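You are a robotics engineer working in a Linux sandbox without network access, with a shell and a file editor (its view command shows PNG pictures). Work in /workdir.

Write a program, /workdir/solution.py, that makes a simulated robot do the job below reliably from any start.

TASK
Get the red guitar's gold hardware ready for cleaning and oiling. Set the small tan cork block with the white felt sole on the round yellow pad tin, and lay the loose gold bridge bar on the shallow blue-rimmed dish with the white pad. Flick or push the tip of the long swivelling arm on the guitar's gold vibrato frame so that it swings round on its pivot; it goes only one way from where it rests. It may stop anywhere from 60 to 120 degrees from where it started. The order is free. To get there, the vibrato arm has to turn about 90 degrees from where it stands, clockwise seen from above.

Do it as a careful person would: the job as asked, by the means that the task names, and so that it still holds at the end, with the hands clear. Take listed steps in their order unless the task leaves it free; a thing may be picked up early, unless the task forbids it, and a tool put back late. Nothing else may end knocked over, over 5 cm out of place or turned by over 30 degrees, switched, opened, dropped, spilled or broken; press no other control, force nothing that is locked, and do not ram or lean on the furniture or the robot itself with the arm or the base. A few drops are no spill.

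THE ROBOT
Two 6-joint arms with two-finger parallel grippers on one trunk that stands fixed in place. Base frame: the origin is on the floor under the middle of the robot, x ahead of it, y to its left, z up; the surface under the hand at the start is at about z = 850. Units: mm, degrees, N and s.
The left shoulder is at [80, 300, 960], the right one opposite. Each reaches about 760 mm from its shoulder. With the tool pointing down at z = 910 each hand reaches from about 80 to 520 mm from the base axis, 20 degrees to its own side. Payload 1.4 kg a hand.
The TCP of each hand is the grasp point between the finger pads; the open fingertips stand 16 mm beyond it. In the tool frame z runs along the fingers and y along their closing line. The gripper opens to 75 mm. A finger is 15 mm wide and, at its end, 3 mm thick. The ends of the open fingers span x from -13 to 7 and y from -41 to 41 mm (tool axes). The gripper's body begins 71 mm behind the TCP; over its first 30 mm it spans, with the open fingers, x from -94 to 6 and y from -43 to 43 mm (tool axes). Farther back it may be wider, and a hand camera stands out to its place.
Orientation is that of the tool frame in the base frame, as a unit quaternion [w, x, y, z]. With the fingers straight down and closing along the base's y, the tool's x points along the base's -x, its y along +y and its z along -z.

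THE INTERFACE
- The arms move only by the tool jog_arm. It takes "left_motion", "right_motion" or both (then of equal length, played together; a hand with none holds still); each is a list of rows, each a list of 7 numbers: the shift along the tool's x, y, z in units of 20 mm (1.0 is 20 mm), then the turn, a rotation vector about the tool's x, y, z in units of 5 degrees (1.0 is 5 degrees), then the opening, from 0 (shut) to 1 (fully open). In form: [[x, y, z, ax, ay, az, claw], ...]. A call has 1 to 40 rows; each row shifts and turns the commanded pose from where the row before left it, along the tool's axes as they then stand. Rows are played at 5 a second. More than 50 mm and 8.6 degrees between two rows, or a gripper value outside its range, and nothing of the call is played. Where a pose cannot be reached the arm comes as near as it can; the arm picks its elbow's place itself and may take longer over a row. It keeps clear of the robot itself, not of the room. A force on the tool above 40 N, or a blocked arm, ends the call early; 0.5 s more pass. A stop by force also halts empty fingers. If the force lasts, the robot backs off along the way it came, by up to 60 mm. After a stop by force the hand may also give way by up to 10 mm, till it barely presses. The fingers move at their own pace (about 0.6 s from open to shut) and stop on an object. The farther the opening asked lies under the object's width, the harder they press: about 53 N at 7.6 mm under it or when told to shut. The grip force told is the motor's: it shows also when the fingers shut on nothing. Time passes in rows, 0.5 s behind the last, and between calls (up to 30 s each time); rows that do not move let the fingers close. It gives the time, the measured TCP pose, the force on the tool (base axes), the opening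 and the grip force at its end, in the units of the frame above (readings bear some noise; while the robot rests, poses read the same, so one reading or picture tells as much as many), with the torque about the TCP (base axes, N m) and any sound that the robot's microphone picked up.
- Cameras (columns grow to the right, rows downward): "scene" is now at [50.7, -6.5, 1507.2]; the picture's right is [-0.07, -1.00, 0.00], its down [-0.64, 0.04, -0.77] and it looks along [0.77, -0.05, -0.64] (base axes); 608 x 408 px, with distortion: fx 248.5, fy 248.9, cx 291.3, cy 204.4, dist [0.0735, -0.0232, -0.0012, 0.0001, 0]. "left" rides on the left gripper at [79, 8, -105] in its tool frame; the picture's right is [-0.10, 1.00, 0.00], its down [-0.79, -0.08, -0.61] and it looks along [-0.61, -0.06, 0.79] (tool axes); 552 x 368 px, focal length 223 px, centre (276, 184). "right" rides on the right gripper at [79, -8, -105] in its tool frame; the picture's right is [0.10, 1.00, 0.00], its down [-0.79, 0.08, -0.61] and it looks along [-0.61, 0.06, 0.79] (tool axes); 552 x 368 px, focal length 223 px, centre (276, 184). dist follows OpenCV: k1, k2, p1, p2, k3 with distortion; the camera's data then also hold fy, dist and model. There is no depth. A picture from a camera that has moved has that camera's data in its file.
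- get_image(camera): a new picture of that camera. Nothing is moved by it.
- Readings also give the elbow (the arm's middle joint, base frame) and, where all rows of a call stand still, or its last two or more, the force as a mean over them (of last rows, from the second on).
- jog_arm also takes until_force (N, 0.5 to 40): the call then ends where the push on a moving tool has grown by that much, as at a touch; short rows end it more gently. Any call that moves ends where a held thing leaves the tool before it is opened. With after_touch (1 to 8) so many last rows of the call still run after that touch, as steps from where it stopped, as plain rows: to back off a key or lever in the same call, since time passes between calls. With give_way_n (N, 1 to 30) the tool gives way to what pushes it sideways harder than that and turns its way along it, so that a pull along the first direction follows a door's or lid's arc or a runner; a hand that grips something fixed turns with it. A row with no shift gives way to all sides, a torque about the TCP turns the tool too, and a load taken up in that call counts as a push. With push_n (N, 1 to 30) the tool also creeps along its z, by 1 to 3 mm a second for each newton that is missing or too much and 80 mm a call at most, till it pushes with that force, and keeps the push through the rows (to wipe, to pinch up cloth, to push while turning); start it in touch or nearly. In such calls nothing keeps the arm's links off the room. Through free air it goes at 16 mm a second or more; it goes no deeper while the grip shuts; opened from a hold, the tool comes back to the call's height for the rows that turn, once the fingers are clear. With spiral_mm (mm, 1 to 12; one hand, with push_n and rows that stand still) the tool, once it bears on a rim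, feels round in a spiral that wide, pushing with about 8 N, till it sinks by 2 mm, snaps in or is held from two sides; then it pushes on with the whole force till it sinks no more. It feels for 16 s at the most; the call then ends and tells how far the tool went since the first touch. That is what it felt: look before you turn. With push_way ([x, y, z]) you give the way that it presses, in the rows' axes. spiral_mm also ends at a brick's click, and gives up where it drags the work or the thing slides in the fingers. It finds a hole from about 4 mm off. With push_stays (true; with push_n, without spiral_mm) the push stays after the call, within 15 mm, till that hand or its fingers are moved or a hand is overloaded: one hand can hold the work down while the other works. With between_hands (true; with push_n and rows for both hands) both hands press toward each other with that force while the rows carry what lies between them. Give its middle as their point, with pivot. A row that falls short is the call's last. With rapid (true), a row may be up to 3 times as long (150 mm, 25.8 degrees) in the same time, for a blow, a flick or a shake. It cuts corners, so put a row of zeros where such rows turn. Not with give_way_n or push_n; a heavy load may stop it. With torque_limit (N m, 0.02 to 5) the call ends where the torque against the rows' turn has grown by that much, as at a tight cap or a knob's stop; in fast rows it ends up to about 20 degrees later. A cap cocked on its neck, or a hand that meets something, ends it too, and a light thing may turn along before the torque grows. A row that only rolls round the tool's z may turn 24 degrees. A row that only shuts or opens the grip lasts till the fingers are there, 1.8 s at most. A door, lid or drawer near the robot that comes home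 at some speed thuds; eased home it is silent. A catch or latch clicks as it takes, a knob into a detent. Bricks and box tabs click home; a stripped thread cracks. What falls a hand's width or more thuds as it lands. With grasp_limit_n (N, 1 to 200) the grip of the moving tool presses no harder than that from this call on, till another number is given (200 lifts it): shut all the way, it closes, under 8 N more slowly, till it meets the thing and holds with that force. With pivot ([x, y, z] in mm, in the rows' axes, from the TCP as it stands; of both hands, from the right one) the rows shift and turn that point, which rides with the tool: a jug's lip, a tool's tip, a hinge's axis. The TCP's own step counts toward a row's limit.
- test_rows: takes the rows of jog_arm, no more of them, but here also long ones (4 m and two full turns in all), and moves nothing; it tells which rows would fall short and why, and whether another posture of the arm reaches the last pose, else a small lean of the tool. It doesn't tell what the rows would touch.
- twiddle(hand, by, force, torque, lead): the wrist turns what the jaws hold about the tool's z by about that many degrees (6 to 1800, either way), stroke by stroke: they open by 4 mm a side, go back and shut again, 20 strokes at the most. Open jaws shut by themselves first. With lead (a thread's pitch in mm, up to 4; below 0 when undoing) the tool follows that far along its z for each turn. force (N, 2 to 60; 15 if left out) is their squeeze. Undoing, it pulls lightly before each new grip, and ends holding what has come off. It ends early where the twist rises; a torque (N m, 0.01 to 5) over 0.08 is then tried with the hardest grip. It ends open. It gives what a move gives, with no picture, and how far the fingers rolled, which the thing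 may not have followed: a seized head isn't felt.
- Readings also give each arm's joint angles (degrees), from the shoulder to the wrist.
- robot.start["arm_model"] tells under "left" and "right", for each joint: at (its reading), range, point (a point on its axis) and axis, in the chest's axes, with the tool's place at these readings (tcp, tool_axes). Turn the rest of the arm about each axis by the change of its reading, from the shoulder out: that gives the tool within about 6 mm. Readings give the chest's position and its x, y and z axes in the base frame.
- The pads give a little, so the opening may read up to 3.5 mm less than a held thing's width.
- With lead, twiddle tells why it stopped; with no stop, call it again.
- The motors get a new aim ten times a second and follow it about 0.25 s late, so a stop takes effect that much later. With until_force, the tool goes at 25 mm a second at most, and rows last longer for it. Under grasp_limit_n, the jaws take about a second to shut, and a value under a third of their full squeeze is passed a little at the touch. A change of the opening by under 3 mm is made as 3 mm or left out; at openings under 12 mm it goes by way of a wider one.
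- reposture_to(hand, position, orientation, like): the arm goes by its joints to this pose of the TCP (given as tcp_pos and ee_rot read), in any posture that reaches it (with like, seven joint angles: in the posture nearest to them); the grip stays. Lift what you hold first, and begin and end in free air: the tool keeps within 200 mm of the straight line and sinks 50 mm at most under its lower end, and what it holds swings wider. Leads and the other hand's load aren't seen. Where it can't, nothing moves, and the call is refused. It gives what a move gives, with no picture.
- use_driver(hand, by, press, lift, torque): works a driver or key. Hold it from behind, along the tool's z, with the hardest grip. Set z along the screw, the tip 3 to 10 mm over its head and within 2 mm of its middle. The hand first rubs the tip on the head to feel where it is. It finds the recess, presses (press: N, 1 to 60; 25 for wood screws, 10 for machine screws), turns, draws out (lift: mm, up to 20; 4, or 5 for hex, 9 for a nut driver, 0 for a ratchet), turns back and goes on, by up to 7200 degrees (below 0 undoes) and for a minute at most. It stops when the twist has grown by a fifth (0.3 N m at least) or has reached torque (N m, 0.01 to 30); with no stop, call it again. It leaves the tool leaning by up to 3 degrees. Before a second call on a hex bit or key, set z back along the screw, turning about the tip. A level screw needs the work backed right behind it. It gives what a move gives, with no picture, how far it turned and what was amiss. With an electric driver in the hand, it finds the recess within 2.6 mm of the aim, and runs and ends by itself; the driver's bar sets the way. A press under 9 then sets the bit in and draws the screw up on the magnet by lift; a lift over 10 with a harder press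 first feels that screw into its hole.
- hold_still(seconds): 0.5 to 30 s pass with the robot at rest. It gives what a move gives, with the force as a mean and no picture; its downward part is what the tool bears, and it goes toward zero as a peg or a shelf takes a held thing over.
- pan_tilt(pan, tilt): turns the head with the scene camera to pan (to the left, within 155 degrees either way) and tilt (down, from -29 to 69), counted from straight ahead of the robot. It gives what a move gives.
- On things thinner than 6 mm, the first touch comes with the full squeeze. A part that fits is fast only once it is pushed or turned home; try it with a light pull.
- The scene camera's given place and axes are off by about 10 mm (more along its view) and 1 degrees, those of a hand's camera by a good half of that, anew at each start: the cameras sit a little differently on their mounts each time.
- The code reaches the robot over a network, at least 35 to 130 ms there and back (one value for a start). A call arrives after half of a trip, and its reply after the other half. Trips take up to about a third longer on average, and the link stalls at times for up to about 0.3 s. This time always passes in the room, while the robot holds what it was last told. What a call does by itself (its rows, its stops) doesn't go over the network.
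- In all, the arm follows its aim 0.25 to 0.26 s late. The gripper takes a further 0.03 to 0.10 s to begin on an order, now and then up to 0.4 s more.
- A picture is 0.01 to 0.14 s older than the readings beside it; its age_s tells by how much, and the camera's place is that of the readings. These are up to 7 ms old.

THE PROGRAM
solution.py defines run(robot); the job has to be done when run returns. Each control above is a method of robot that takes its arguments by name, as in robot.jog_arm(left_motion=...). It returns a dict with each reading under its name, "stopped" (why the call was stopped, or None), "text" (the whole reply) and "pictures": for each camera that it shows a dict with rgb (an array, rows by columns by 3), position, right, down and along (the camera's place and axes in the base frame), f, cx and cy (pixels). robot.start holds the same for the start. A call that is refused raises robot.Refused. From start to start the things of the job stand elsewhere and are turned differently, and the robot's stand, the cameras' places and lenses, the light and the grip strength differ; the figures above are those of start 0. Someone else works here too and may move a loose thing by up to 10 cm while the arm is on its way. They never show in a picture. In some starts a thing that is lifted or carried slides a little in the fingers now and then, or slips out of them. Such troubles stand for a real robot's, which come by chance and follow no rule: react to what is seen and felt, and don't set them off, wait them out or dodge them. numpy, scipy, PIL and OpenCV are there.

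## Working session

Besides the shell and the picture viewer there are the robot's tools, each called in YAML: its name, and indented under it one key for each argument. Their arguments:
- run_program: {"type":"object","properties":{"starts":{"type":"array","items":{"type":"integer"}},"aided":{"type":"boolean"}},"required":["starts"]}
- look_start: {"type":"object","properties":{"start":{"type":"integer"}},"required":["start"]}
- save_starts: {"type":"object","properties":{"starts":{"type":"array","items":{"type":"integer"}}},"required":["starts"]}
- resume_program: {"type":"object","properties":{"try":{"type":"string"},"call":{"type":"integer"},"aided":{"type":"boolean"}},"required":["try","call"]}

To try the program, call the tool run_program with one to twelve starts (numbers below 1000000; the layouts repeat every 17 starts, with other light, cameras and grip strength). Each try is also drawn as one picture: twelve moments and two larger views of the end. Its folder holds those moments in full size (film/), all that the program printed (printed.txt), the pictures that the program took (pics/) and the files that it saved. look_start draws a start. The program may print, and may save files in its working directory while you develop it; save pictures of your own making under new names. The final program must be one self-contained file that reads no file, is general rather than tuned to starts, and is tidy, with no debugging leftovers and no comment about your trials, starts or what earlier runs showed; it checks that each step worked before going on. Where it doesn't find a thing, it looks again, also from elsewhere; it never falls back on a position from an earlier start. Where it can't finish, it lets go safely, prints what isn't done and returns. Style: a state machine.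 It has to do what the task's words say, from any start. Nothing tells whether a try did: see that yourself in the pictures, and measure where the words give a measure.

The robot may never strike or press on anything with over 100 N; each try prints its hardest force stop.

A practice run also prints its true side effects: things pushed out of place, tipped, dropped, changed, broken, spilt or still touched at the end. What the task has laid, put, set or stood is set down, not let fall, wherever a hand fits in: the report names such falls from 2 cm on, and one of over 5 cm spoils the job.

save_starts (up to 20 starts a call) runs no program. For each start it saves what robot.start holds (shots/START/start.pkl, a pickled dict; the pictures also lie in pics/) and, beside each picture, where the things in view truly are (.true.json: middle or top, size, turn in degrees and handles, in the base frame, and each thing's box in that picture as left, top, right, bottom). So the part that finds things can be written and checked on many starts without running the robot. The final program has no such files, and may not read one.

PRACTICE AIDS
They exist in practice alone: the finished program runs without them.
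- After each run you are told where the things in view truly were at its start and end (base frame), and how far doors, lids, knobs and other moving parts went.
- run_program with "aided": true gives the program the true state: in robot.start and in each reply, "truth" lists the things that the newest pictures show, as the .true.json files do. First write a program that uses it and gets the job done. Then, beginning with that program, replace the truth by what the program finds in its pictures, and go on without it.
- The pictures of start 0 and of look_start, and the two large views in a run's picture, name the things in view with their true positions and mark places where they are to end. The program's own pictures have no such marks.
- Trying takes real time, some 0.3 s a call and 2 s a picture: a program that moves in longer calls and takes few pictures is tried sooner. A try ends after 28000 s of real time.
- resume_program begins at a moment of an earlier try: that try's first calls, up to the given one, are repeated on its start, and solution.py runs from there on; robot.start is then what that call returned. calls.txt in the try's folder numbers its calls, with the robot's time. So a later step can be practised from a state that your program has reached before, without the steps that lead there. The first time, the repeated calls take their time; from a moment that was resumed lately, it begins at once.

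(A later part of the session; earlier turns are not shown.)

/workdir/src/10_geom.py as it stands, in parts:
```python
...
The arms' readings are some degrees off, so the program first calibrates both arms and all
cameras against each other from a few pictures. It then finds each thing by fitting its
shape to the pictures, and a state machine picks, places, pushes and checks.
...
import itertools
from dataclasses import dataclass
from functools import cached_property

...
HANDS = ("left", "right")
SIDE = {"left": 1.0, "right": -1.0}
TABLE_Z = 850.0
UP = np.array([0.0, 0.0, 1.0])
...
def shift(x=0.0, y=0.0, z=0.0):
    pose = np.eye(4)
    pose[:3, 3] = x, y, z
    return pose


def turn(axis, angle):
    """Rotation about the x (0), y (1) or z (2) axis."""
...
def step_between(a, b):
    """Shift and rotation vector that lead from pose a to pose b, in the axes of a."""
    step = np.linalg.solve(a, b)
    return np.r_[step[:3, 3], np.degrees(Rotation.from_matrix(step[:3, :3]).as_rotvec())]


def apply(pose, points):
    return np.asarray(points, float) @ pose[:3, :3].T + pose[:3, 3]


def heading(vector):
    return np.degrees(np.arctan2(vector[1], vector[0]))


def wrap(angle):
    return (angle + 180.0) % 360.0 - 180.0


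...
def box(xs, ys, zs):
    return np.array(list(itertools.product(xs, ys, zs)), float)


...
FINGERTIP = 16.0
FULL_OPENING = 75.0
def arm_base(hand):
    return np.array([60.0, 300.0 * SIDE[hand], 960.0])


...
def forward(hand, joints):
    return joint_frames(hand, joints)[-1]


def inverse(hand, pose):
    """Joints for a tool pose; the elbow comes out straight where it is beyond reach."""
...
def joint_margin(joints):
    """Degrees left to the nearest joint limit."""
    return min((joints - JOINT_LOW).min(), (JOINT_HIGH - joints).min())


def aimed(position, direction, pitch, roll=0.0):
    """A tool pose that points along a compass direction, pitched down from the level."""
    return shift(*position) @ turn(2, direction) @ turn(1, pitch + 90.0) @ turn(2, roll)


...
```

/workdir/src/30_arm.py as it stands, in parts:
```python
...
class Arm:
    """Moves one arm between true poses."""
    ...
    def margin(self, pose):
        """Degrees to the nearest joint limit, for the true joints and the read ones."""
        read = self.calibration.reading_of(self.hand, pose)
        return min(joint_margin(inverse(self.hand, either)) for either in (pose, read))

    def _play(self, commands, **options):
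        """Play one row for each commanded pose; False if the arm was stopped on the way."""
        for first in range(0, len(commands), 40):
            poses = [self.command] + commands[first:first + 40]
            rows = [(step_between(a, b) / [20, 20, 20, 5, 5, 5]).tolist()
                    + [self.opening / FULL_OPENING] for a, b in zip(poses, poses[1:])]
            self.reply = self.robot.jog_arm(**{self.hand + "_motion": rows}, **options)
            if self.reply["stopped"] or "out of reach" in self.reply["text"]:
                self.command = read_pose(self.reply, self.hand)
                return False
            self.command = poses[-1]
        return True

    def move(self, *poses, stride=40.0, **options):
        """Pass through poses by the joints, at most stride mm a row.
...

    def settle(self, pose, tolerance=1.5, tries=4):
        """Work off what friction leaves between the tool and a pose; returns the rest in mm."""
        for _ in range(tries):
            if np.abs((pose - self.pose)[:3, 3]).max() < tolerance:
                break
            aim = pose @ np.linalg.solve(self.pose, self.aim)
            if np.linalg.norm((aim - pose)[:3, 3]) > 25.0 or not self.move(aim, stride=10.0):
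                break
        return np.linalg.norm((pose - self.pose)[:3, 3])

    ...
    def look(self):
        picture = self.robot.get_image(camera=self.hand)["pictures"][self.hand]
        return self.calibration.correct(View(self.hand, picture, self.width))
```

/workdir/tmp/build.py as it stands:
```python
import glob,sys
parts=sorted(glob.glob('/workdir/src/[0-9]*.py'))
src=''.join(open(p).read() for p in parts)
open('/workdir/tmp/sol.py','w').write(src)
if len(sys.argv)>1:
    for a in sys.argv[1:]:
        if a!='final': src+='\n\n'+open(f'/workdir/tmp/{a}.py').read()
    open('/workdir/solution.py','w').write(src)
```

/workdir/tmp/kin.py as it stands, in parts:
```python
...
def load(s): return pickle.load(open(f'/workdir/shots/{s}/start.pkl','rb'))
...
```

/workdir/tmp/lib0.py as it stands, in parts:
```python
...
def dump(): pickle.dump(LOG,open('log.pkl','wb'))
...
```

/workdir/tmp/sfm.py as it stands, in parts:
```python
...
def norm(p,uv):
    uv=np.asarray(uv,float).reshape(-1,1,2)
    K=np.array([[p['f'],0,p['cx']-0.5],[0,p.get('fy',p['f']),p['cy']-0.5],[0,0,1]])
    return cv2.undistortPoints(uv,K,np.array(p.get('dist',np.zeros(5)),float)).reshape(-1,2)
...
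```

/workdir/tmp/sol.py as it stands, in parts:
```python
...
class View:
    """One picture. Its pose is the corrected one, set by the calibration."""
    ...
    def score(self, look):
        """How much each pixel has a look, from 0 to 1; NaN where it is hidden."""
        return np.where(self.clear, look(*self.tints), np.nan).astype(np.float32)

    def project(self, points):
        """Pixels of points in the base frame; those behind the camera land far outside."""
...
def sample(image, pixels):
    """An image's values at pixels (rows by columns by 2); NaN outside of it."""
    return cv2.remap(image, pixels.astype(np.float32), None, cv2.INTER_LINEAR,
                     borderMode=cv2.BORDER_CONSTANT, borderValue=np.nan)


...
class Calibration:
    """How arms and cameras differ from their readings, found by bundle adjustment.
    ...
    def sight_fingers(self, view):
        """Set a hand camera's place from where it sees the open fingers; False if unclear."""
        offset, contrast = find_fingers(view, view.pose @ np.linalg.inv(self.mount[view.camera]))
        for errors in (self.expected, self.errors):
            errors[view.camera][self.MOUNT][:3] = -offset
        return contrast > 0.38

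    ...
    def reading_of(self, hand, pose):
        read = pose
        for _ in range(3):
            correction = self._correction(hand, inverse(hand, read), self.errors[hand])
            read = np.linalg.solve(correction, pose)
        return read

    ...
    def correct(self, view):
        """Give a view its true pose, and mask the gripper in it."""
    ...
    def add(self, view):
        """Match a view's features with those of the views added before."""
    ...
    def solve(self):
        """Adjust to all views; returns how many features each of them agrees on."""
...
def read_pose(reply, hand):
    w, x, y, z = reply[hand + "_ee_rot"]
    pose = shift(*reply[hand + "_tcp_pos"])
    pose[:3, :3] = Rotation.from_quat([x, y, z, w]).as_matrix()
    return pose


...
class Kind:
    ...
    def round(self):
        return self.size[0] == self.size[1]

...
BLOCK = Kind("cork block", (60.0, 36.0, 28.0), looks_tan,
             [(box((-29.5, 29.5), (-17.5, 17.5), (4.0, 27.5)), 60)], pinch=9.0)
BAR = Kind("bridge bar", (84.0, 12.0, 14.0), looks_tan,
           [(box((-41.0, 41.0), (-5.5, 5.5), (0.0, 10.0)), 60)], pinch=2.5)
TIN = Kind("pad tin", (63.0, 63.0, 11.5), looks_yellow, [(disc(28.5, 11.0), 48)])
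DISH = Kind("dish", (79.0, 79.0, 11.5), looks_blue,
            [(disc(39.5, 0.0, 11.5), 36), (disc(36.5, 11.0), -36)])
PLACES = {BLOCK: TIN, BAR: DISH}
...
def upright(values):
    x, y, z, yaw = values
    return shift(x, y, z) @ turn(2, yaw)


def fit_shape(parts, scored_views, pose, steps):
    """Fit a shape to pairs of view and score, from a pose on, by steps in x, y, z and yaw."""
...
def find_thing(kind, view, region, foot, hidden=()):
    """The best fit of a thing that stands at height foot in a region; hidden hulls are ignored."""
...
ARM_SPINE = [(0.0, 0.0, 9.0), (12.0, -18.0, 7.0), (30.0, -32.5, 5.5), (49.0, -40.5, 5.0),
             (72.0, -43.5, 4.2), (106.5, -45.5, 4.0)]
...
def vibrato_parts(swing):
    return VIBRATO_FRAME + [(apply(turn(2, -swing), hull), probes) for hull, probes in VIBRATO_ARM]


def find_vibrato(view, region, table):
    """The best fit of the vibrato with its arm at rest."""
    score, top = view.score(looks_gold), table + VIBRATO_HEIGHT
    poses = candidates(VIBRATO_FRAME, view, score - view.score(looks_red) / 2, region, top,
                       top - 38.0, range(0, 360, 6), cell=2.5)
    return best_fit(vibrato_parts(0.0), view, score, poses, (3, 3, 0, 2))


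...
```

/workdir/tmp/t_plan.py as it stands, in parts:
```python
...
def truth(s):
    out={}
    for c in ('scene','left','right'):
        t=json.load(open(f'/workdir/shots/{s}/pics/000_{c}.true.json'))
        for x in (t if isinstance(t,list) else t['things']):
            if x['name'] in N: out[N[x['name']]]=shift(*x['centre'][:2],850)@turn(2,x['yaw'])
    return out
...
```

```bash
cd /workdir/src
cat > 50_plan.py <<'E'


# ---------------------------------------------------------------------------- planning

HOVER, CARRY = 55.0, 30.0       # heights over the grasp for looking and for carrying
CLEARANCE = 10.0                # between each open finger and the thing
CAMERA_FOOT = box((80, 100), (-22, 22), (-135, -105))


@dataclass
class Transfer:
    """How one hand takes a thing and where it puts it down."""
    hand: str
    grip: np.ndarray    # the tool in the thing's frame
    span: float         # the thing's width between the fingers
    goal: np.ndarray
    cost: float


def grips(kind):
    """Ways to hold a thing, as (awkwardness, span, tool pose in its frame), the best first."""
    length, width, height = kind.size
    ways = [(0.0, width, 0), (0.0, width, 180)]
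    if length < FULL_OPENING - 10:
        ways += [(2.0, length, 90), (2.0, length, 270)]
    found = []
    for (cost, span, facing), skew, tilt, lean in itertools.product(
            ways, (0, -8, 8), range(0, 41, 5), (0, -5, 5)):
        tool = aimed((0, 0, 0), facing + skew, 90 - tilt) @ turn(0, lean)
        lowest = apply(tool, box((-5, 7), (-span / 2, span / 2), (FINGERTIP,)))[:, 2].min()
        x, y, _ = apply(tool, (1.0, 0.0, FINGERTIP - (height - kind.pinch) / 2))
        found.append((cost + (tilt / 25) ** 2 + (lean / 3) ** 2 + (skew / 6) ** 2, span,
                      shift(-x, -y, kind.pinch - lowest) @ tool))
    return sorted(found, key=lambda entry: entry[0])


def strain(arm, pose):
    """The cost of working at a pose and just above it; infinite beyond the arm's limits."""
    worst = 0.0
    for lift in (CARRY, 0.0):
        joints = inverse(arm.hand, shift(z=lift) @ pose)
        if joint_margin(joints) < 4.0 or joints[2] < 22.0:
            return np.inf
        worst = max(worst, (50.0 - joints[2]) / 20.0)
    return worst ** 2 if arm.margin(shift(z=CARRY) @ pose) > 2.0 else np.inf


def crowding(tool, span, others):
    """The cost of open fingers or the hand's camera meeting one of the other things."""
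    inner, outer = span / 2, span / 2 + CLEARANCE + 8.0
    fingers = box((-13, -3, 7), (-outer, -inner, inner, outer), (FINGERTIP,))
    points = apply(tool, np.r_[fingers, CAMERA_FOOT])
    cost = 0.0
    for size, pose in others:
        x, y, z = np.abs(apply(np.linalg.inv(pose), points)).T
        inside = (np.hypot(x, y) < size[0] / 2 + 2 if size[0] == size[1]
                  else (x < size[0] / 2 + 2) & (y < size[1] / 2 + 2))
        cost += 4.0 * (inside & (z < size[2] + 4)).any()
    return cost


def carry_path(hand, start, end, lift):
    """Tool poses along which a thing stays upright between two places."""
    def twist(pose):
        return wrap(heading(pose[:3, 1]) - 90.0 - heading(pose[:3, 3] - arm_base(hand)))

    poses, level = [], start[2, 3] + lift
    for share in np.linspace(0.0, 1.0, 7):
        pose = start.copy()
        pose[:2, 3] += share * (end - start)[:2, 3]
        pose[2, 3] = level
        wanted = (1 - share) * twist(start) + share * twist(end)
        pose[:3, :3] = turn(2, wanted - twist(pose))[:3, :3] @ pose[:3, :3]
        poses.append(pose)
    return poses


def plan_transfer(arms, kind, pose, place, others):
    """The easiest way for one of the arms to bring a thing to a place, or None."""
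    best = Transfer("", None, 0.0, None, np.inf)
    for awkwardness, span, grip in grips(kind):
        for arm in arms:
            if awkwardness >= best.cost:
                break
            pick = pose @ grip
            cost = awkwardness + strain(arm, pick)
            if cost >= best.cost:
                continue
            cost += crowding(pick, span, others)
            roll = inverse(arm.hand, pick)[5]
            for yaw in range(0, 360, 15):
                goal = upright((*place, yaw))
                total = cost + strain(arm, goal @ grip)
                if total >= best.cost:
                    continue
                total += crowding(goal @ grip, span, others)
                total += 0.2 * ((inverse(arm.hand, goal @ grip)[5] - roll) / 90.0) ** 2
                if total < best.cost and all(arm.margin(step) > 1.0 for step in
                                             carry_path(arm.hand, pick, goal @ grip, CARRY)):
                    best = Transfer(arm.hand, grip, span, goal, total)
    return best if best.hand else None


def hover_over(arm, grasp, height):
    """A pose above a grasp, tilted outward as far as the arm needs to get there."""
    outward = turn(2, heading(grasp[:3, 3] - arm_base(arm.hand)))
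    for tilt in range(0, 40, 3):
        pose = shift(z=height) @ grasp
        pose[:3, :3] = (outward @ turn(1, -tilt) @ outward.T @ pose)[:3, :3]
        if arm.margin(pose) > 3.0 and inverse(arm.hand, pose)[2] > 24.0:
            break
    return pose


def push_pose(arm, vibrato, swing):
    """The pose in which the side of the shut fingers lies against the vibrato arm's tip.

    The farther away the tip is, the flatter the hand is held and the less it overlaps the tip.
    Also returns that stretch: up to 1 is within easy reach, and infinite is beyond reach.
    """
    tip = apply(vibrato @ turn(2, -swing), (*ARM_SPINE[-1][:2], -2.0))
    outward = heading(tip - arm_base(arm.hand))
    for stretch in np.arange(0.0, 1.3, 0.02):
        overlap, pitch, hook = np.array([20.0, 32.0, 10.0]) - stretch * np.array([11.0, 19.0, 13.0])
        pose = aimed(tip, outward + hook - 5.0, pitch, 90.0) @ shift(-11.0, 0.0, overlap - FINGERTIP)
        elbow = inverse(arm.hand, pose)[2]
        if elbow > 42.0 - 25.0 * stretch and arm.elbow_at(pose) > 42.0 - 25.0 * stretch:
            return pose, stretch
    return pose, np.inf
E
python3 - <<'E'
s=open('30_arm.py').read()
s=s.replace('''    def _play(''','''    def elbow_at(self, pose):
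        """The elbow's bend as it reads at a pose."""
        return inverse(self.hand, self.calibration.reading_of(self.hand, pose))[2]

    def _play(''',1)
s=s.replace('''    def settle(''','''    def travel(self, pose, floor):
        """Go to a pose in free air, keeping the TCP above a height on the way."""
        start, end = inverse(self.hand, self.aim), inverse(self.hand, pose)
        way = []
        if np.linalg.norm((pose - self.aim)[:2, 3]) > 60.0:
            for joints in np.linspace(start, end, 6)[1:-1]:
                tcp = forward(self.hand, joints)[:3, 3]
                reach = np.linalg.norm((tcp - arm_base(self.hand))[:2])
                joints[1] -= np.degrees(max(0.0, floor - tcp[2]) / reach)
                way.append(forward(self.hand, joints))
        return self.move(*way, pose)

    def settle(''',1)
open('30_arm.py','w').write(s)
E
cat > 60_job.py <<'E'


# ---------------------------------------------------------------------------- the job

class State(Enum):
    """Each state is the method of Job that has its name; it returns the next state."""
    CALIBRATE, SURVEY, CHOOSE, REACH, GRASP, CARRY, PLACE, AIM, PUSH, FINISH, DONE = range(11)


BENCH = ((320.0, 625.0), (-560.0, 560.0))
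GUITAR_AREA = ((600.0, 1000.0), (-450.0, 450.0))
HEAD_POSES = ((0.0, 46.0), (20.0, 50.0), (-20.0, 50.0), (0.0, 36.0))
# For the left hand: x, y, z, direction, pitch and roll. The right hand mirrors them.
PARK = (330.0, 420.0, 990.0, 20.0, 80.0, 0.0)
SWEEP = ((380.0, 260.0, 960.0, -10.0, 82.0, 0.0), (450.0, 190.0, 950.0, -20.0, 72.0, 45.0),
         (480.0, 130.0, 990.0, -28.0, 55.0, 85.0), (560.0, 170.0, 1030.0, -15.0, 35.0, 40.0),
         (500.0, 230.0, 1000.0, -5.0, 45.0, -10.0), (520.0, 110.0, 950.0, -30.0, 58.0, -30.0),
         (410.0, 130.0, 990.0, -18.0, 62.0, -80.0))
LEAST_CONTRAST = {BLOCK: 0.4, BAR: 0.35, TIN: 0.3, DISH: 0.18}
CENTRED = 9.0                   # how far off its place's middle a thing may end
SWING_AIM, SWING_GOOD = 82.0, (70.0, 110.0)
MOST_TRIES = 7


def station(hand, x, y, z, direction, pitch, roll):
    side = SIDE[hand]
    return aimed((x, side * y, z), side * direction, pitch, side * roll)


def around(pose, radius):
    x, y = pose[:2, 3]
    return (x - radius, x + radius), (y - radius, y + radius)


def gap(a, b):
    """The level distance between two poses."""
    return np.linalg.norm((a - b)[:2, 3])


class Job:
    def __init__(self, robot):
        self.robot = robot
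        self.calibration = Calibration(robot.start)
        self.arms = {hand: Arm(robot, hand, self.calibration) for hand in HANDS}
        self.table = TABLE_Z
        self.things = {}            # the pose of each kind as last seen
        self.overview = None        # the newest picture of the head
        self.vibrato, self.swing = None, 0.0
        self.tries = Counter()
        self.kind = self.transfer = self.arm = None

    def run(self):
        state = State.CALIBRATE
        while state is not State.DONE:
            state = getattr(self, state.name.lower())()

    # ------------------------------------------------------------------ helpers

    def go(self, arm, pose):
        return arm.travel(pose, self.table + 100.0)

    def park(self):
        for hand, arm in self.arms.items():
            if gap(arm.aim, station(hand, *PARK)) > 25.0:
                self.go(arm, station(hand, *PARK))

    def look_with_head(self, pan, tilt):
        self.robot.pan_tilt(pan=pan, tilt=tilt)
        picture = self.robot.get_image(camera="scene")["pictures"]["scene"]
        return self.calibration.correct(View("scene", picture))

    def hulls(self, *kinds):
        return [apply(self.things[kind], kind.hull) for kind in kinds if kind in self.things]

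    def find(self, kind, view, region, hidden=()):
        """Look for a thing in a view and note its pose; False if it does not show there."""
        hidden = list(hidden) + self.hulls(*{BAR: (BLOCK, TIN), TIN: (BLOCK,)}.get(kind, ()))
        fit = find_thing(kind, view, region, self.table, hidden)
        base = self.things.get(PLACES.get(kind))
        if base is not None and gap(fit.pose, base) < PLACES[kind].size[0] / 2 + 8.0:
            fit = find_thing(kind, view, around(base, 50.0), self.table + PLACES[kind].size[2], hidden)
        if fit.contrast < LEAST_CONTRAST[kind] or fit.visible < 0.3:
            return False
        self.things[kind] = fit.pose
        return True

    def in_place(self, kind):
        return (kind in self.things and PLACES[kind] in self.things
                and gap(self.things[kind], self.things[PLACES[kind]]) < CENTRED)

    def free_spot(self):
        """A bare place on the bench that both hands reach."""
        xs, ys = np.meshgrid(np.arange(280.0, 560.0, 4.0), np.arange(-220.0, 220.0, 4.0))
        pixels = self.overview.project(np.dstack([xs, ys, np.full(xs.shape, self.table + 6.0)]))
        red, yellow, _ = self.overview.tints
        bare = sample(np.hypot(red, yellow), pixels) < 0.16
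        room = 4.0 * cv2.distanceTransform(np.pad(bare, 1).astype(np.uint8), cv2.DIST_L2, 5)
        merit = 10.0 * np.minimum(room[1:-1, 1:-1], 60.0) - np.hypot(xs - 400.0, ys)
        return xs.flat[merit.argmax()], ys.flat[merit.argmax()], self.table

    def plan(self, kind):
        """Straight to the thing's place if one hand can do that, else to where both reach."""
        base = PLACES[kind]
        others = [(other.size, pose) for other, pose in self.things.items() if other is not kind]
        place = self.things[base][:3, 3] + base.size[2] * UP
        return (plan_transfer(self.arms.values(), kind, self.things[kind], place, others)
                or plan_transfer(self.arms.values(), kind, self.things[kind], self.free_spot(), others))

    def holding(self):
        return abs(self.arm.width - self.transfer.span + 1.0) < 6.0

    def back_off(self):
        """Open the fingers a little, rise, and open them fully."""
        arm = self.arm
        arm.grip(min(self.transfer.span + 2 * CLEARANCE, FULL_OPENING))
        arm.move(shift(z=CARRY) @ arm.aim, hover_over(arm, arm.aim, HOVER), stride=20.0)
        arm.grip(FULL_OPENING)

    # ------------------------------------------------------------------ states

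    def calibrate(self):
        calibration = self.calibration
        for arm in self.arms.values():
            arm.move(shift(z=60.0) @ arm.aim)
        self.park()
        for hand, arm in self.arms.items():
            sighted = calibration.sight_fingers(
                calibration.correct(View(hand, self.robot.start["pictures"][hand], arm.width)))
            for pose in SWEEP:
                self.go(arm, station(hand, *pose))
                view = arm.look()
                sighted = sighted or calibration.sight_fingers(view)
                calibration.add(calibration.correct(view))
            self.park()
        self.overview = self.look_with_head(*HEAD_POSES[0])
        calibration.add(self.overview)
        calibration.solve()
        return State.SURVEY

    def survey(self):
        self.park()
        wanted = [BLOCK, TIN, DISH, BAR]
        for pan, tilt in HEAD_POSES:
            view = self.look_with_head(pan, tilt)
            if self.vibrato is None:
                fit = find_vibrato(view, GUITAR_AREA, self.table)
                self.vibrato = fit.pose if fit.contrast > 0.24 else None
            covered = [PLACES[kind] for kind in PLACES if self.in_place(kind)]
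            wanted = [kind for kind in wanted
                      if kind not in covered and not self.find(kind, view, BENCH)]
            if not wanted and self.vibrato is not None:
                self.overview = view
                break
        for kind in wanted:
            self.things.pop(kind, None)
        return State.CHOOSE

    def choose(self):
        for kind, base in PLACES.items():
            if (kind in self.things and base in self.things and not self.in_place(kind)
                    and self.tries[kind] < MOST_TRIES):
                self.kind = kind
                return State.REACH
        if self.vibrato is not None and self.swing < SWING_GOOD[0] and self.tries["swing"] < MOST_TRIES:
            return State.AIM
        return State.FINISH

    def reach(self):
        """Hover over the thing and look at it; plan anew if it is not where it was."""
        kind = self.kind
        self.tries[kind] += 1
        self.transfer, expected = self.plan(kind), self.things[kind]
        if self.transfer is None or self.tries[kind] > MOST_TRIES:
            return State.SURVEY
        if self.arm is not self.arms[self.transfer.hand]:
            self.park()
        self.arm = self.arms[self.transfer.hand]
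        self.go(self.arm, hover_over(self.arm, expected @ self.transfer.grip, HOVER))
        if not self.find(kind, self.arm.look(), around(expected, 120.0)):
            return State.SURVEY
        return State.GRASP if self.stayed(expected, 10.0) else State.REACH

    def stayed(self, expected, tolerance):
        """Whether the thing was seen close to a pose; keeps its frame the same way round."""
        seen = self.things[self.kind]
        if seen[:2, 0] @ expected[:2, 0] < 0:
            seen = self.things[self.kind] = seen @ turn(2, 180.0)
        return gap(seen, expected) < tolerance and abs(step_between(expected, seen)[5]) < tolerance

    def grasp(self):
        arm, kind, transfer = self.arm, self.kind, self.transfer
        expected = self.things[kind]
        above = shift(z=kind.size[2] - kind.pinch + 9.0)
        arm.move(above @ expected @ transfer.grip, stride=20.0)
        arm.settle(above @ expected @ transfer.grip, 2.0)
        if not (self.find(kind, arm.look(), around(expected, 30.0)) and self.stayed(expected, 6.0)):
            self.back_off()
            return State.REACH
        grasp = self.things[kind] @ transfer.grip
        arm.opening = min(transfer.span + 2 * CLEARANCE, FULL_OPENING)
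        arm.move(grasp @ np.linalg.solve(arm.pose, arm.aim), stride=6.0)
        if arm.settle(grasp) < 6.0:
            arm.grip(0.0)
            if self.holding():
                return State.CARRY
        self.back_off()
        return State.SURVEY

    def carry(self):
        """Carry the thing low over the bench, so that a slip does no harm."""
        arm, kind, transfer = self.arm, self.kind, self.transfer
        start = self.things[kind] @ transfer.grip
        transfer.grip = np.linalg.solve(self.things[kind], arm.pose)
        path = carry_path(arm.hand, start, transfer.goal @ transfer.grip, CARRY)
        if arm.move(path[0], stride=12.0) and arm.settle(path[0], 5.0) < 12.0 and self.holding():
            if arm.move(*path[1:], stride=20.0) and self.holding():
                return State.PLACE
        self.back_off()
        return State.SURVEY

    def place(self):
        arm, kind, transfer, base = self.arm, self.kind, self.transfer, PLACES[self.kind]
        held = np.linalg.inv(transfer.grip)
        arm.settle(shift(z=16.0) @ transfer.goal @ transfer.grip, 2.0)
        if gap(transfer.goal, self.things[base]) < CENTRED:
            view = arm.look()
            self.things[kind] = view.tool @ held
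            if self.find(base, view, around(self.things[base], 20.0), self.hulls(kind)):
                transfer.goal[:2, 3] = self.things[base][:2, 3]
        down = shift(z=-1.5) @ transfer.goal @ transfer.grip
        arm.move(down @ np.linalg.solve(arm.pose, arm.aim), stride=4.0)
        arm.settle(down, 2.5, 2)
        self.things[kind] = transfer.goal
        self.back_off()
        self.find(kind, arm.look(), around(transfer.goal, 40.0))
        return State.SURVEY

    def aim(self):
        """Look at the vibrato from close by, with the hand that reaches its tip best."""
        self.tries["swing"] += 1
        arm = self.arm = min(self.arms.values(),
                             key=lambda one: push_pose(one, self.vibrato, self.swing)[1])
        views = []
        arm.opening = 0.0
        for pose in self.vibrato_stations(arm):
            self.go(arm, pose)
            views.append(arm.look())
            self.calibration.add(views[-1])
        self.calibration.solve()
        scored = [(view, view.score(looks_gold)) for view in views]
        fit = fit_shape(vibrato_parts(self.swing), scored, self.vibrato, (3, 3, 3, 1.5))
        self.vibrato = fit.pose
        return State.PUSH

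    def vibrato_stations(self, arm):
        tip = apply(self.vibrato @ turn(2, -self.swing), (*ARM_SPINE[-1][:2], 0.0))
        outward = heading(tip - arm_base(arm.hand))
        reach = np.linalg.norm((tip - arm_base(arm.hand))[:2])
        poses = []
        for back, aside, up, pitch in ((70.0, 20.0, 100.0, 26.0), (30.0, -25.0, 50.0, 20.0)):
            back += max(0.0, reach - 745.0)
            position = tip + apply(turn(2, outward), (-back, aside, up))
            poses.append(aimed(position, outward, pitch, 80.0))
        return poses

    def push(self):
        """Set the shut fingers down beside the tip and lead it along its arc."""
        arm = self.arm
        stroke = []
        for swing in np.append(np.arange(self.swing, SWING_AIM, 4.0), SWING_AIM):
            pose, stretch = push_pose(arm, self.vibrato, swing)
            if stroke and stretch > max(0.9, stroke[0][2]):
                break
            stroke.append((swing, pose, stretch))
        beside = stroke[0][1] @ shift(-10.0)
        arm.move(shift(z=25.0) @ beside @ shift(z=-5.0), stride=15.0)
        arm.move(beside, stride=6.0)
        arm.settle(beside)
        for first in range(0, len(stroke), 4):
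            poses = [pose @ shift(4.0) for _, pose, _ in stroke[first:first + 4]]
            sag = shift(z=(arm.aim - arm.pose)[2, 3])
            if not arm.move(*[sag @ pose for pose in poses], stride=5.0):
                break
            self.swing = stroke[first:first + 4][-1][0]
        away = arm.aim @ shift(-12.0)
        arm.move(away, shift(z=40.0) @ away @ shift(z=-15.0), stride=10.0)
        for pose in self.vibrato_stations(arm)[::-1]:
            arm.move(pose)
            arm.look()
        arm.opening = FULL_OPENING
        return State.SURVEY

    def finish(self):
        self.park()
        for kind, base in PLACES.items():
            if not self.in_place(kind):
                print(f"Not done: the {kind.name} is not on the {base.name}.")
        if not SWING_GOOD[0] <= self.swing <= SWING_GOOD[1]:
            print("Not done: the vibrato arm is not swung round.")
        return State.DONE


def run(robot):
    Job(robot).run()
E
python3 - <<'E'
s=open('10_geom.py').read()
s=s.replace("from dataclasses import dataclass\n","from collections import Counter\nfrom dataclasses import dataclass\nfrom enum import Enum\n")
open('10_geom.py','w').write(s)
E
cat > ../tmp/hook.py <<'E'
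# ---- development hook (not part of the final program)
import pickle, time as _time, traceback
np.set_printoptions(precision=1, suppress=True, linewidth=200)
_L = dict(views=[], calls=[], states=[]); _OUT = []
def _log(*a):
    _OUT.append(' '.join(str(x) for x in a))
class _Proxy:
    def __init__(s, r): s._r = r; s.start = r.start; s.Refused = r.Refused; s.n = 0; s.t = 0; s.truth = r.start.get('truth')
    def __getattr__(s, name):
        def call(**k):
            o = getattr(s._r, name)(**k); s.n += 1; s.t = o.get('time_s', s.t); s.truth = o.get('truth', s.truth)
            _L['calls'].append((name, k, {a: b for a, b in o.items() if a not in ('pictures', 'arm_model')}))
            if o.get('stopped') or 'out of reach' in o['text'] or 'sound' in o['text']:
                _log('  !!', s.n, ' ; '.join(l for l in o['text'].split('\n') if not l.startswith(('left_', 'right_', 'chest', 'head', 'time_s')))[:400])
            if name == 'get_image': s.last_truth = o.get('truth')
            return o
        return call
def _wrap(cls, name, after):
    f = getattr(cls, name)
    def g(self, *a, **k):
        r = f(self, *a, **k); after(self, r, *a, **k); return r
    setattr(cls, name, g)
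def _p(T): return 'None' if T is None else '%s %.0f' % (T[:3, 3], heading(T[:, 0]))
def run(robot):
    R = _Proxy(robot); job = Job(R); cur = ['']
    def seen(s, v, *a, **k):
        v.state = cur[0]; v.n = R.n; v.truth = R.last_truth; v.things = {k.name: p for k, p in job.things.items()}; v.vib = job.vibrato; v.swing = job.swing
        _L['views'].append(v); _log('  view', len(_L['views']) - 1, v.camera)
    _wrap(Arm, 'look', seen); _wrap(Job, 'look_with_head', seen)
    def moved(s, r, *poses, **k):
        _log('   mv', R.n, s.hand[0], s.pose[:3, 3], 'err', (s.pose - poses[-1])[:3, 3], 'rot', step_between(poses[-1], s.pose)[3:], 'e %.0f/%.0f' % (inverse(s.hand, s.pose)[2], inverse(s.hand, read_pose(s.reply, s.hand))[2]), 'F', np.array(s.reply[s.hand + '_force']), 'w', s.width)
    _wrap(Arm, 'move', moved)
    _wrap(Arm, 'settle', lambda s, r, pose, *a, **k: _log('  settle', (s.pose - pose)[:3, 3]))
    _wrap(Arm, 'grip', lambda s, r, o, **k: _log('  grip', o, '->', s.width, s.reply[s.hand + '_grip_force'], s.pose[:3, 3]))
    _wrap(Calibration, 'solve', lambda s, r: _log('  solve', r.astype(int), *['\n      %s %s' % (c[0], s.errors[c]) for c in s.CAMERAS]))
    _wrap(Calibration, 'sight_fingers', lambda s, r, v: _log('  fingers', v.camera, r, s.errors[v.camera][13:16]))
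    _wrap(Job, 'plan', lambda s, r, k: _log('  plan', k.name, r and (r.hand, round(r.cost, 1), r.span, 'tilt %.0f' % np.degrees(np.arccos(-r.grip[2, 2])), _p(r.goal))))
    G = globals()
    def wrapf(name, after):
        f = G[name]
        def g(*a, **k):
            r = f(*a, **k); after(r, *a, **k); return r
        G[name] = g
    wrapf('find_thing', lambda r, k, *a, **kw: _log('  find', k.name, _p(r.pose), 'c %.2f v %.2f' % (r.contrast, r.visible)))
    wrapf('find_vibrato', lambda r, *a, **kw: _log('  findvib', _p(r.pose), 'c %.2f' % r.contrast))
    for st in State:
        if st is State.DONE: continue
        def mk(st, f):
            def g():
                cur[0] = st.name; _log(st.name, 'call', R.n, 't', R.t, 'cpu %.0f' % _time.process_time()); _L['states'].append(st.name); r = f()
                if st.name in ('AIM', 'PUSH'): _log('  vib', _p(job.vibrato), 'swing %.1f' % job.swing)
                return r
            return g
        setattr(job, st.name.lower(), mk(st, getattr(job, st.name.lower())))
    try: job.run()
    except Exception: _log(traceback.format_exc()); print(traceback.format_exc()[-600:])
    finally:
        _log('END', {k.name: _p(p) for k, p in job.things.items()}, 'table', job.table)
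        open('log.txt', 'w').write('\n'.join(_OUT))
        _L['views'] = [{k: x for k, x in v.__dict__.items() if k != 'tints'} for v in _L['views']]
        _L['start'] = {k: x for k, x in robot.start.items()}; _L['errors'] = job.calibration.errors
        pickle.dump(_L, open('log.pkl', 'wb'))
        print(''.join(s[:2].capitalize() for s in _L['states']), 't', R.t, 'swing %.0f' % job.swing)
E
cd ../tmp; python3 build.py hook; cat > t2.py <<'E'
from data import *
for s in range(17):
    st=load(s);C=Calibration(st)
    class R: start=st
    A=[Arm(R,h,C) for h in HANDS];T=truth(s)
    if s==0:
        for a in A: print([round(a.margin(station(a.hand,*p))) for p in (PARK,)+SWEEP],[round(inverse(a.hand,station(a.hand,*p))[2]) for p in (PARK,)+SWEEP])
        for dy in (0,100,200):
            V=shift(855,6+dy,944)@turn(2,-112.5)
            for a in A: print(dy,a.hand,np.array([push_pose(a,V,t)[1]*10 for t in range(0,91,10)]))
    line=str(s)
    for k,b in PLACES.items():
        t=time.time();p=plan_transfer(A,k,T[k],T[b][:3,3]+[0,0,11.5],[(o.size,P) for o,P in T.items() if o is not k])
        line+=' | %.1fs '%(time.time()-t)+('None' if p is None else '%s %.1f span %.0f tilt %.0f crowd %.0f'%(p.hand,p.cost,p.span,np.degrees(np.arccos(-p.grip[2,2])),crowding(T[k]@p.grip,p.span,[(o.size,P) for o,P in T.items() if o is not k])))
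    print(line)
E
python3 t2.py
```

```text
[15, 19, 31, 29, 67, 58, 42, 32] [82, 80, 75, 87, 80, 87, 62, 92]
[15, 19, 31, 29, 67, 58, 42, 32] [82, 80, 75, 87, 80, 87, 62, 92]
0 left [ inf 12.2  9.2  7.2  6.   5.   4.6  4.6  5.2  6. ]
0 right [ 6.2  5.4  5.   5.2  5.6  6.6  8.2 10.4  inf  inf]
100 left [8.2 6.2 4.6 3.2 2.4 2.  2.  2.2 2.8 3.8]
100 right [11.4 10.4 10.4 10.8 12.2  inf  inf  inf  inf  inf]
200 left [4.8 3.2 2.  1.2 0.6 0.4 0.6 1.  1.8 3. ]
200 right [inf inf inf inf inf inf inf inf inf inf]
0 | 0.1s right 0.5 span 36 tilt 15 crowd 0 | 0.6s left 5.8 span 12 tilt 30 crowd 0
1 | 0.0s right 0.0 span 36 tilt 0 crowd 0 | 0.5s left 5.3 span 12 tilt 25 crowd 0
2 | 0.1s right 0.4 span 36 tilt 15 crowd 0 | 0.6s left 5.0 span 12 tilt 25 crowd 0
3 | 0.1s right 1.0 span 36 tilt 25 crowd 0 | 0.6s left 4.6 span 12 tilt 15 crowd 0
4 | 0.1s right 0.7 span 36 tilt 15 crowd 0 | 0.7s left 4.1 span 12 tilt 0 crowd 0
5 | 0.1s right 0.5 span 36 tilt 15 crowd 0 | 0.8s left 5.2 span 12 tilt 25 crowd 0
6 | 0.2s right 0.4 span 36 tilt 15 crowd 0 | 1.1s left 4.1 span 12 tilt 0 crowd 0
7 | 0.2s right 0.7 span 36 tilt 20 crowd 0 | 0.1s None
8 | 0.1s right 1.9 span 36 tilt 30 crowd 0 | 0.9s left 4.0 span 12 tilt 0 crowd 0
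9 | 0.1s left 1.7 span 36 tilt 30 crowd 0 | 1.5s left 4.0 span 12 tilt 0 crowd 0
10 | 0.1s right 0.0 span 36 tilt 0 crowd 0 | 0.4s left 5.0 span 12 tilt 25 crowd 0
11 | 0.1s right 0.4 span 36 tilt 15 crowd 0 | 0.4s left 5.7 span 12 tilt 30 crowd 0
12 | 0.1s right 2.7 span 60 tilt 20 crowd 0 | 1.0s left 4.0 span 12 tilt 0 crowd 0
13 | 0.0s right 0.3 span 36 tilt 0 crowd 0 | 0.8s left 4.8 span 12 tilt 20 crowd 0
14 | 0.1s right 0.4 span 36 tilt 15 crowd 0 | 0.8s left 4.5 span 12 tilt 15 crowd 0
15 | 0.1s left 2.7 span 36 tilt 35 crowd 0 | 0.8s left 4.0 span 12 tilt 0 crowd 0
16 | 0.2s right 0.6 span 36 tilt 20 crowd 0 | 0.7s left 4.1 span 12 tilt 5 crowd 0
```

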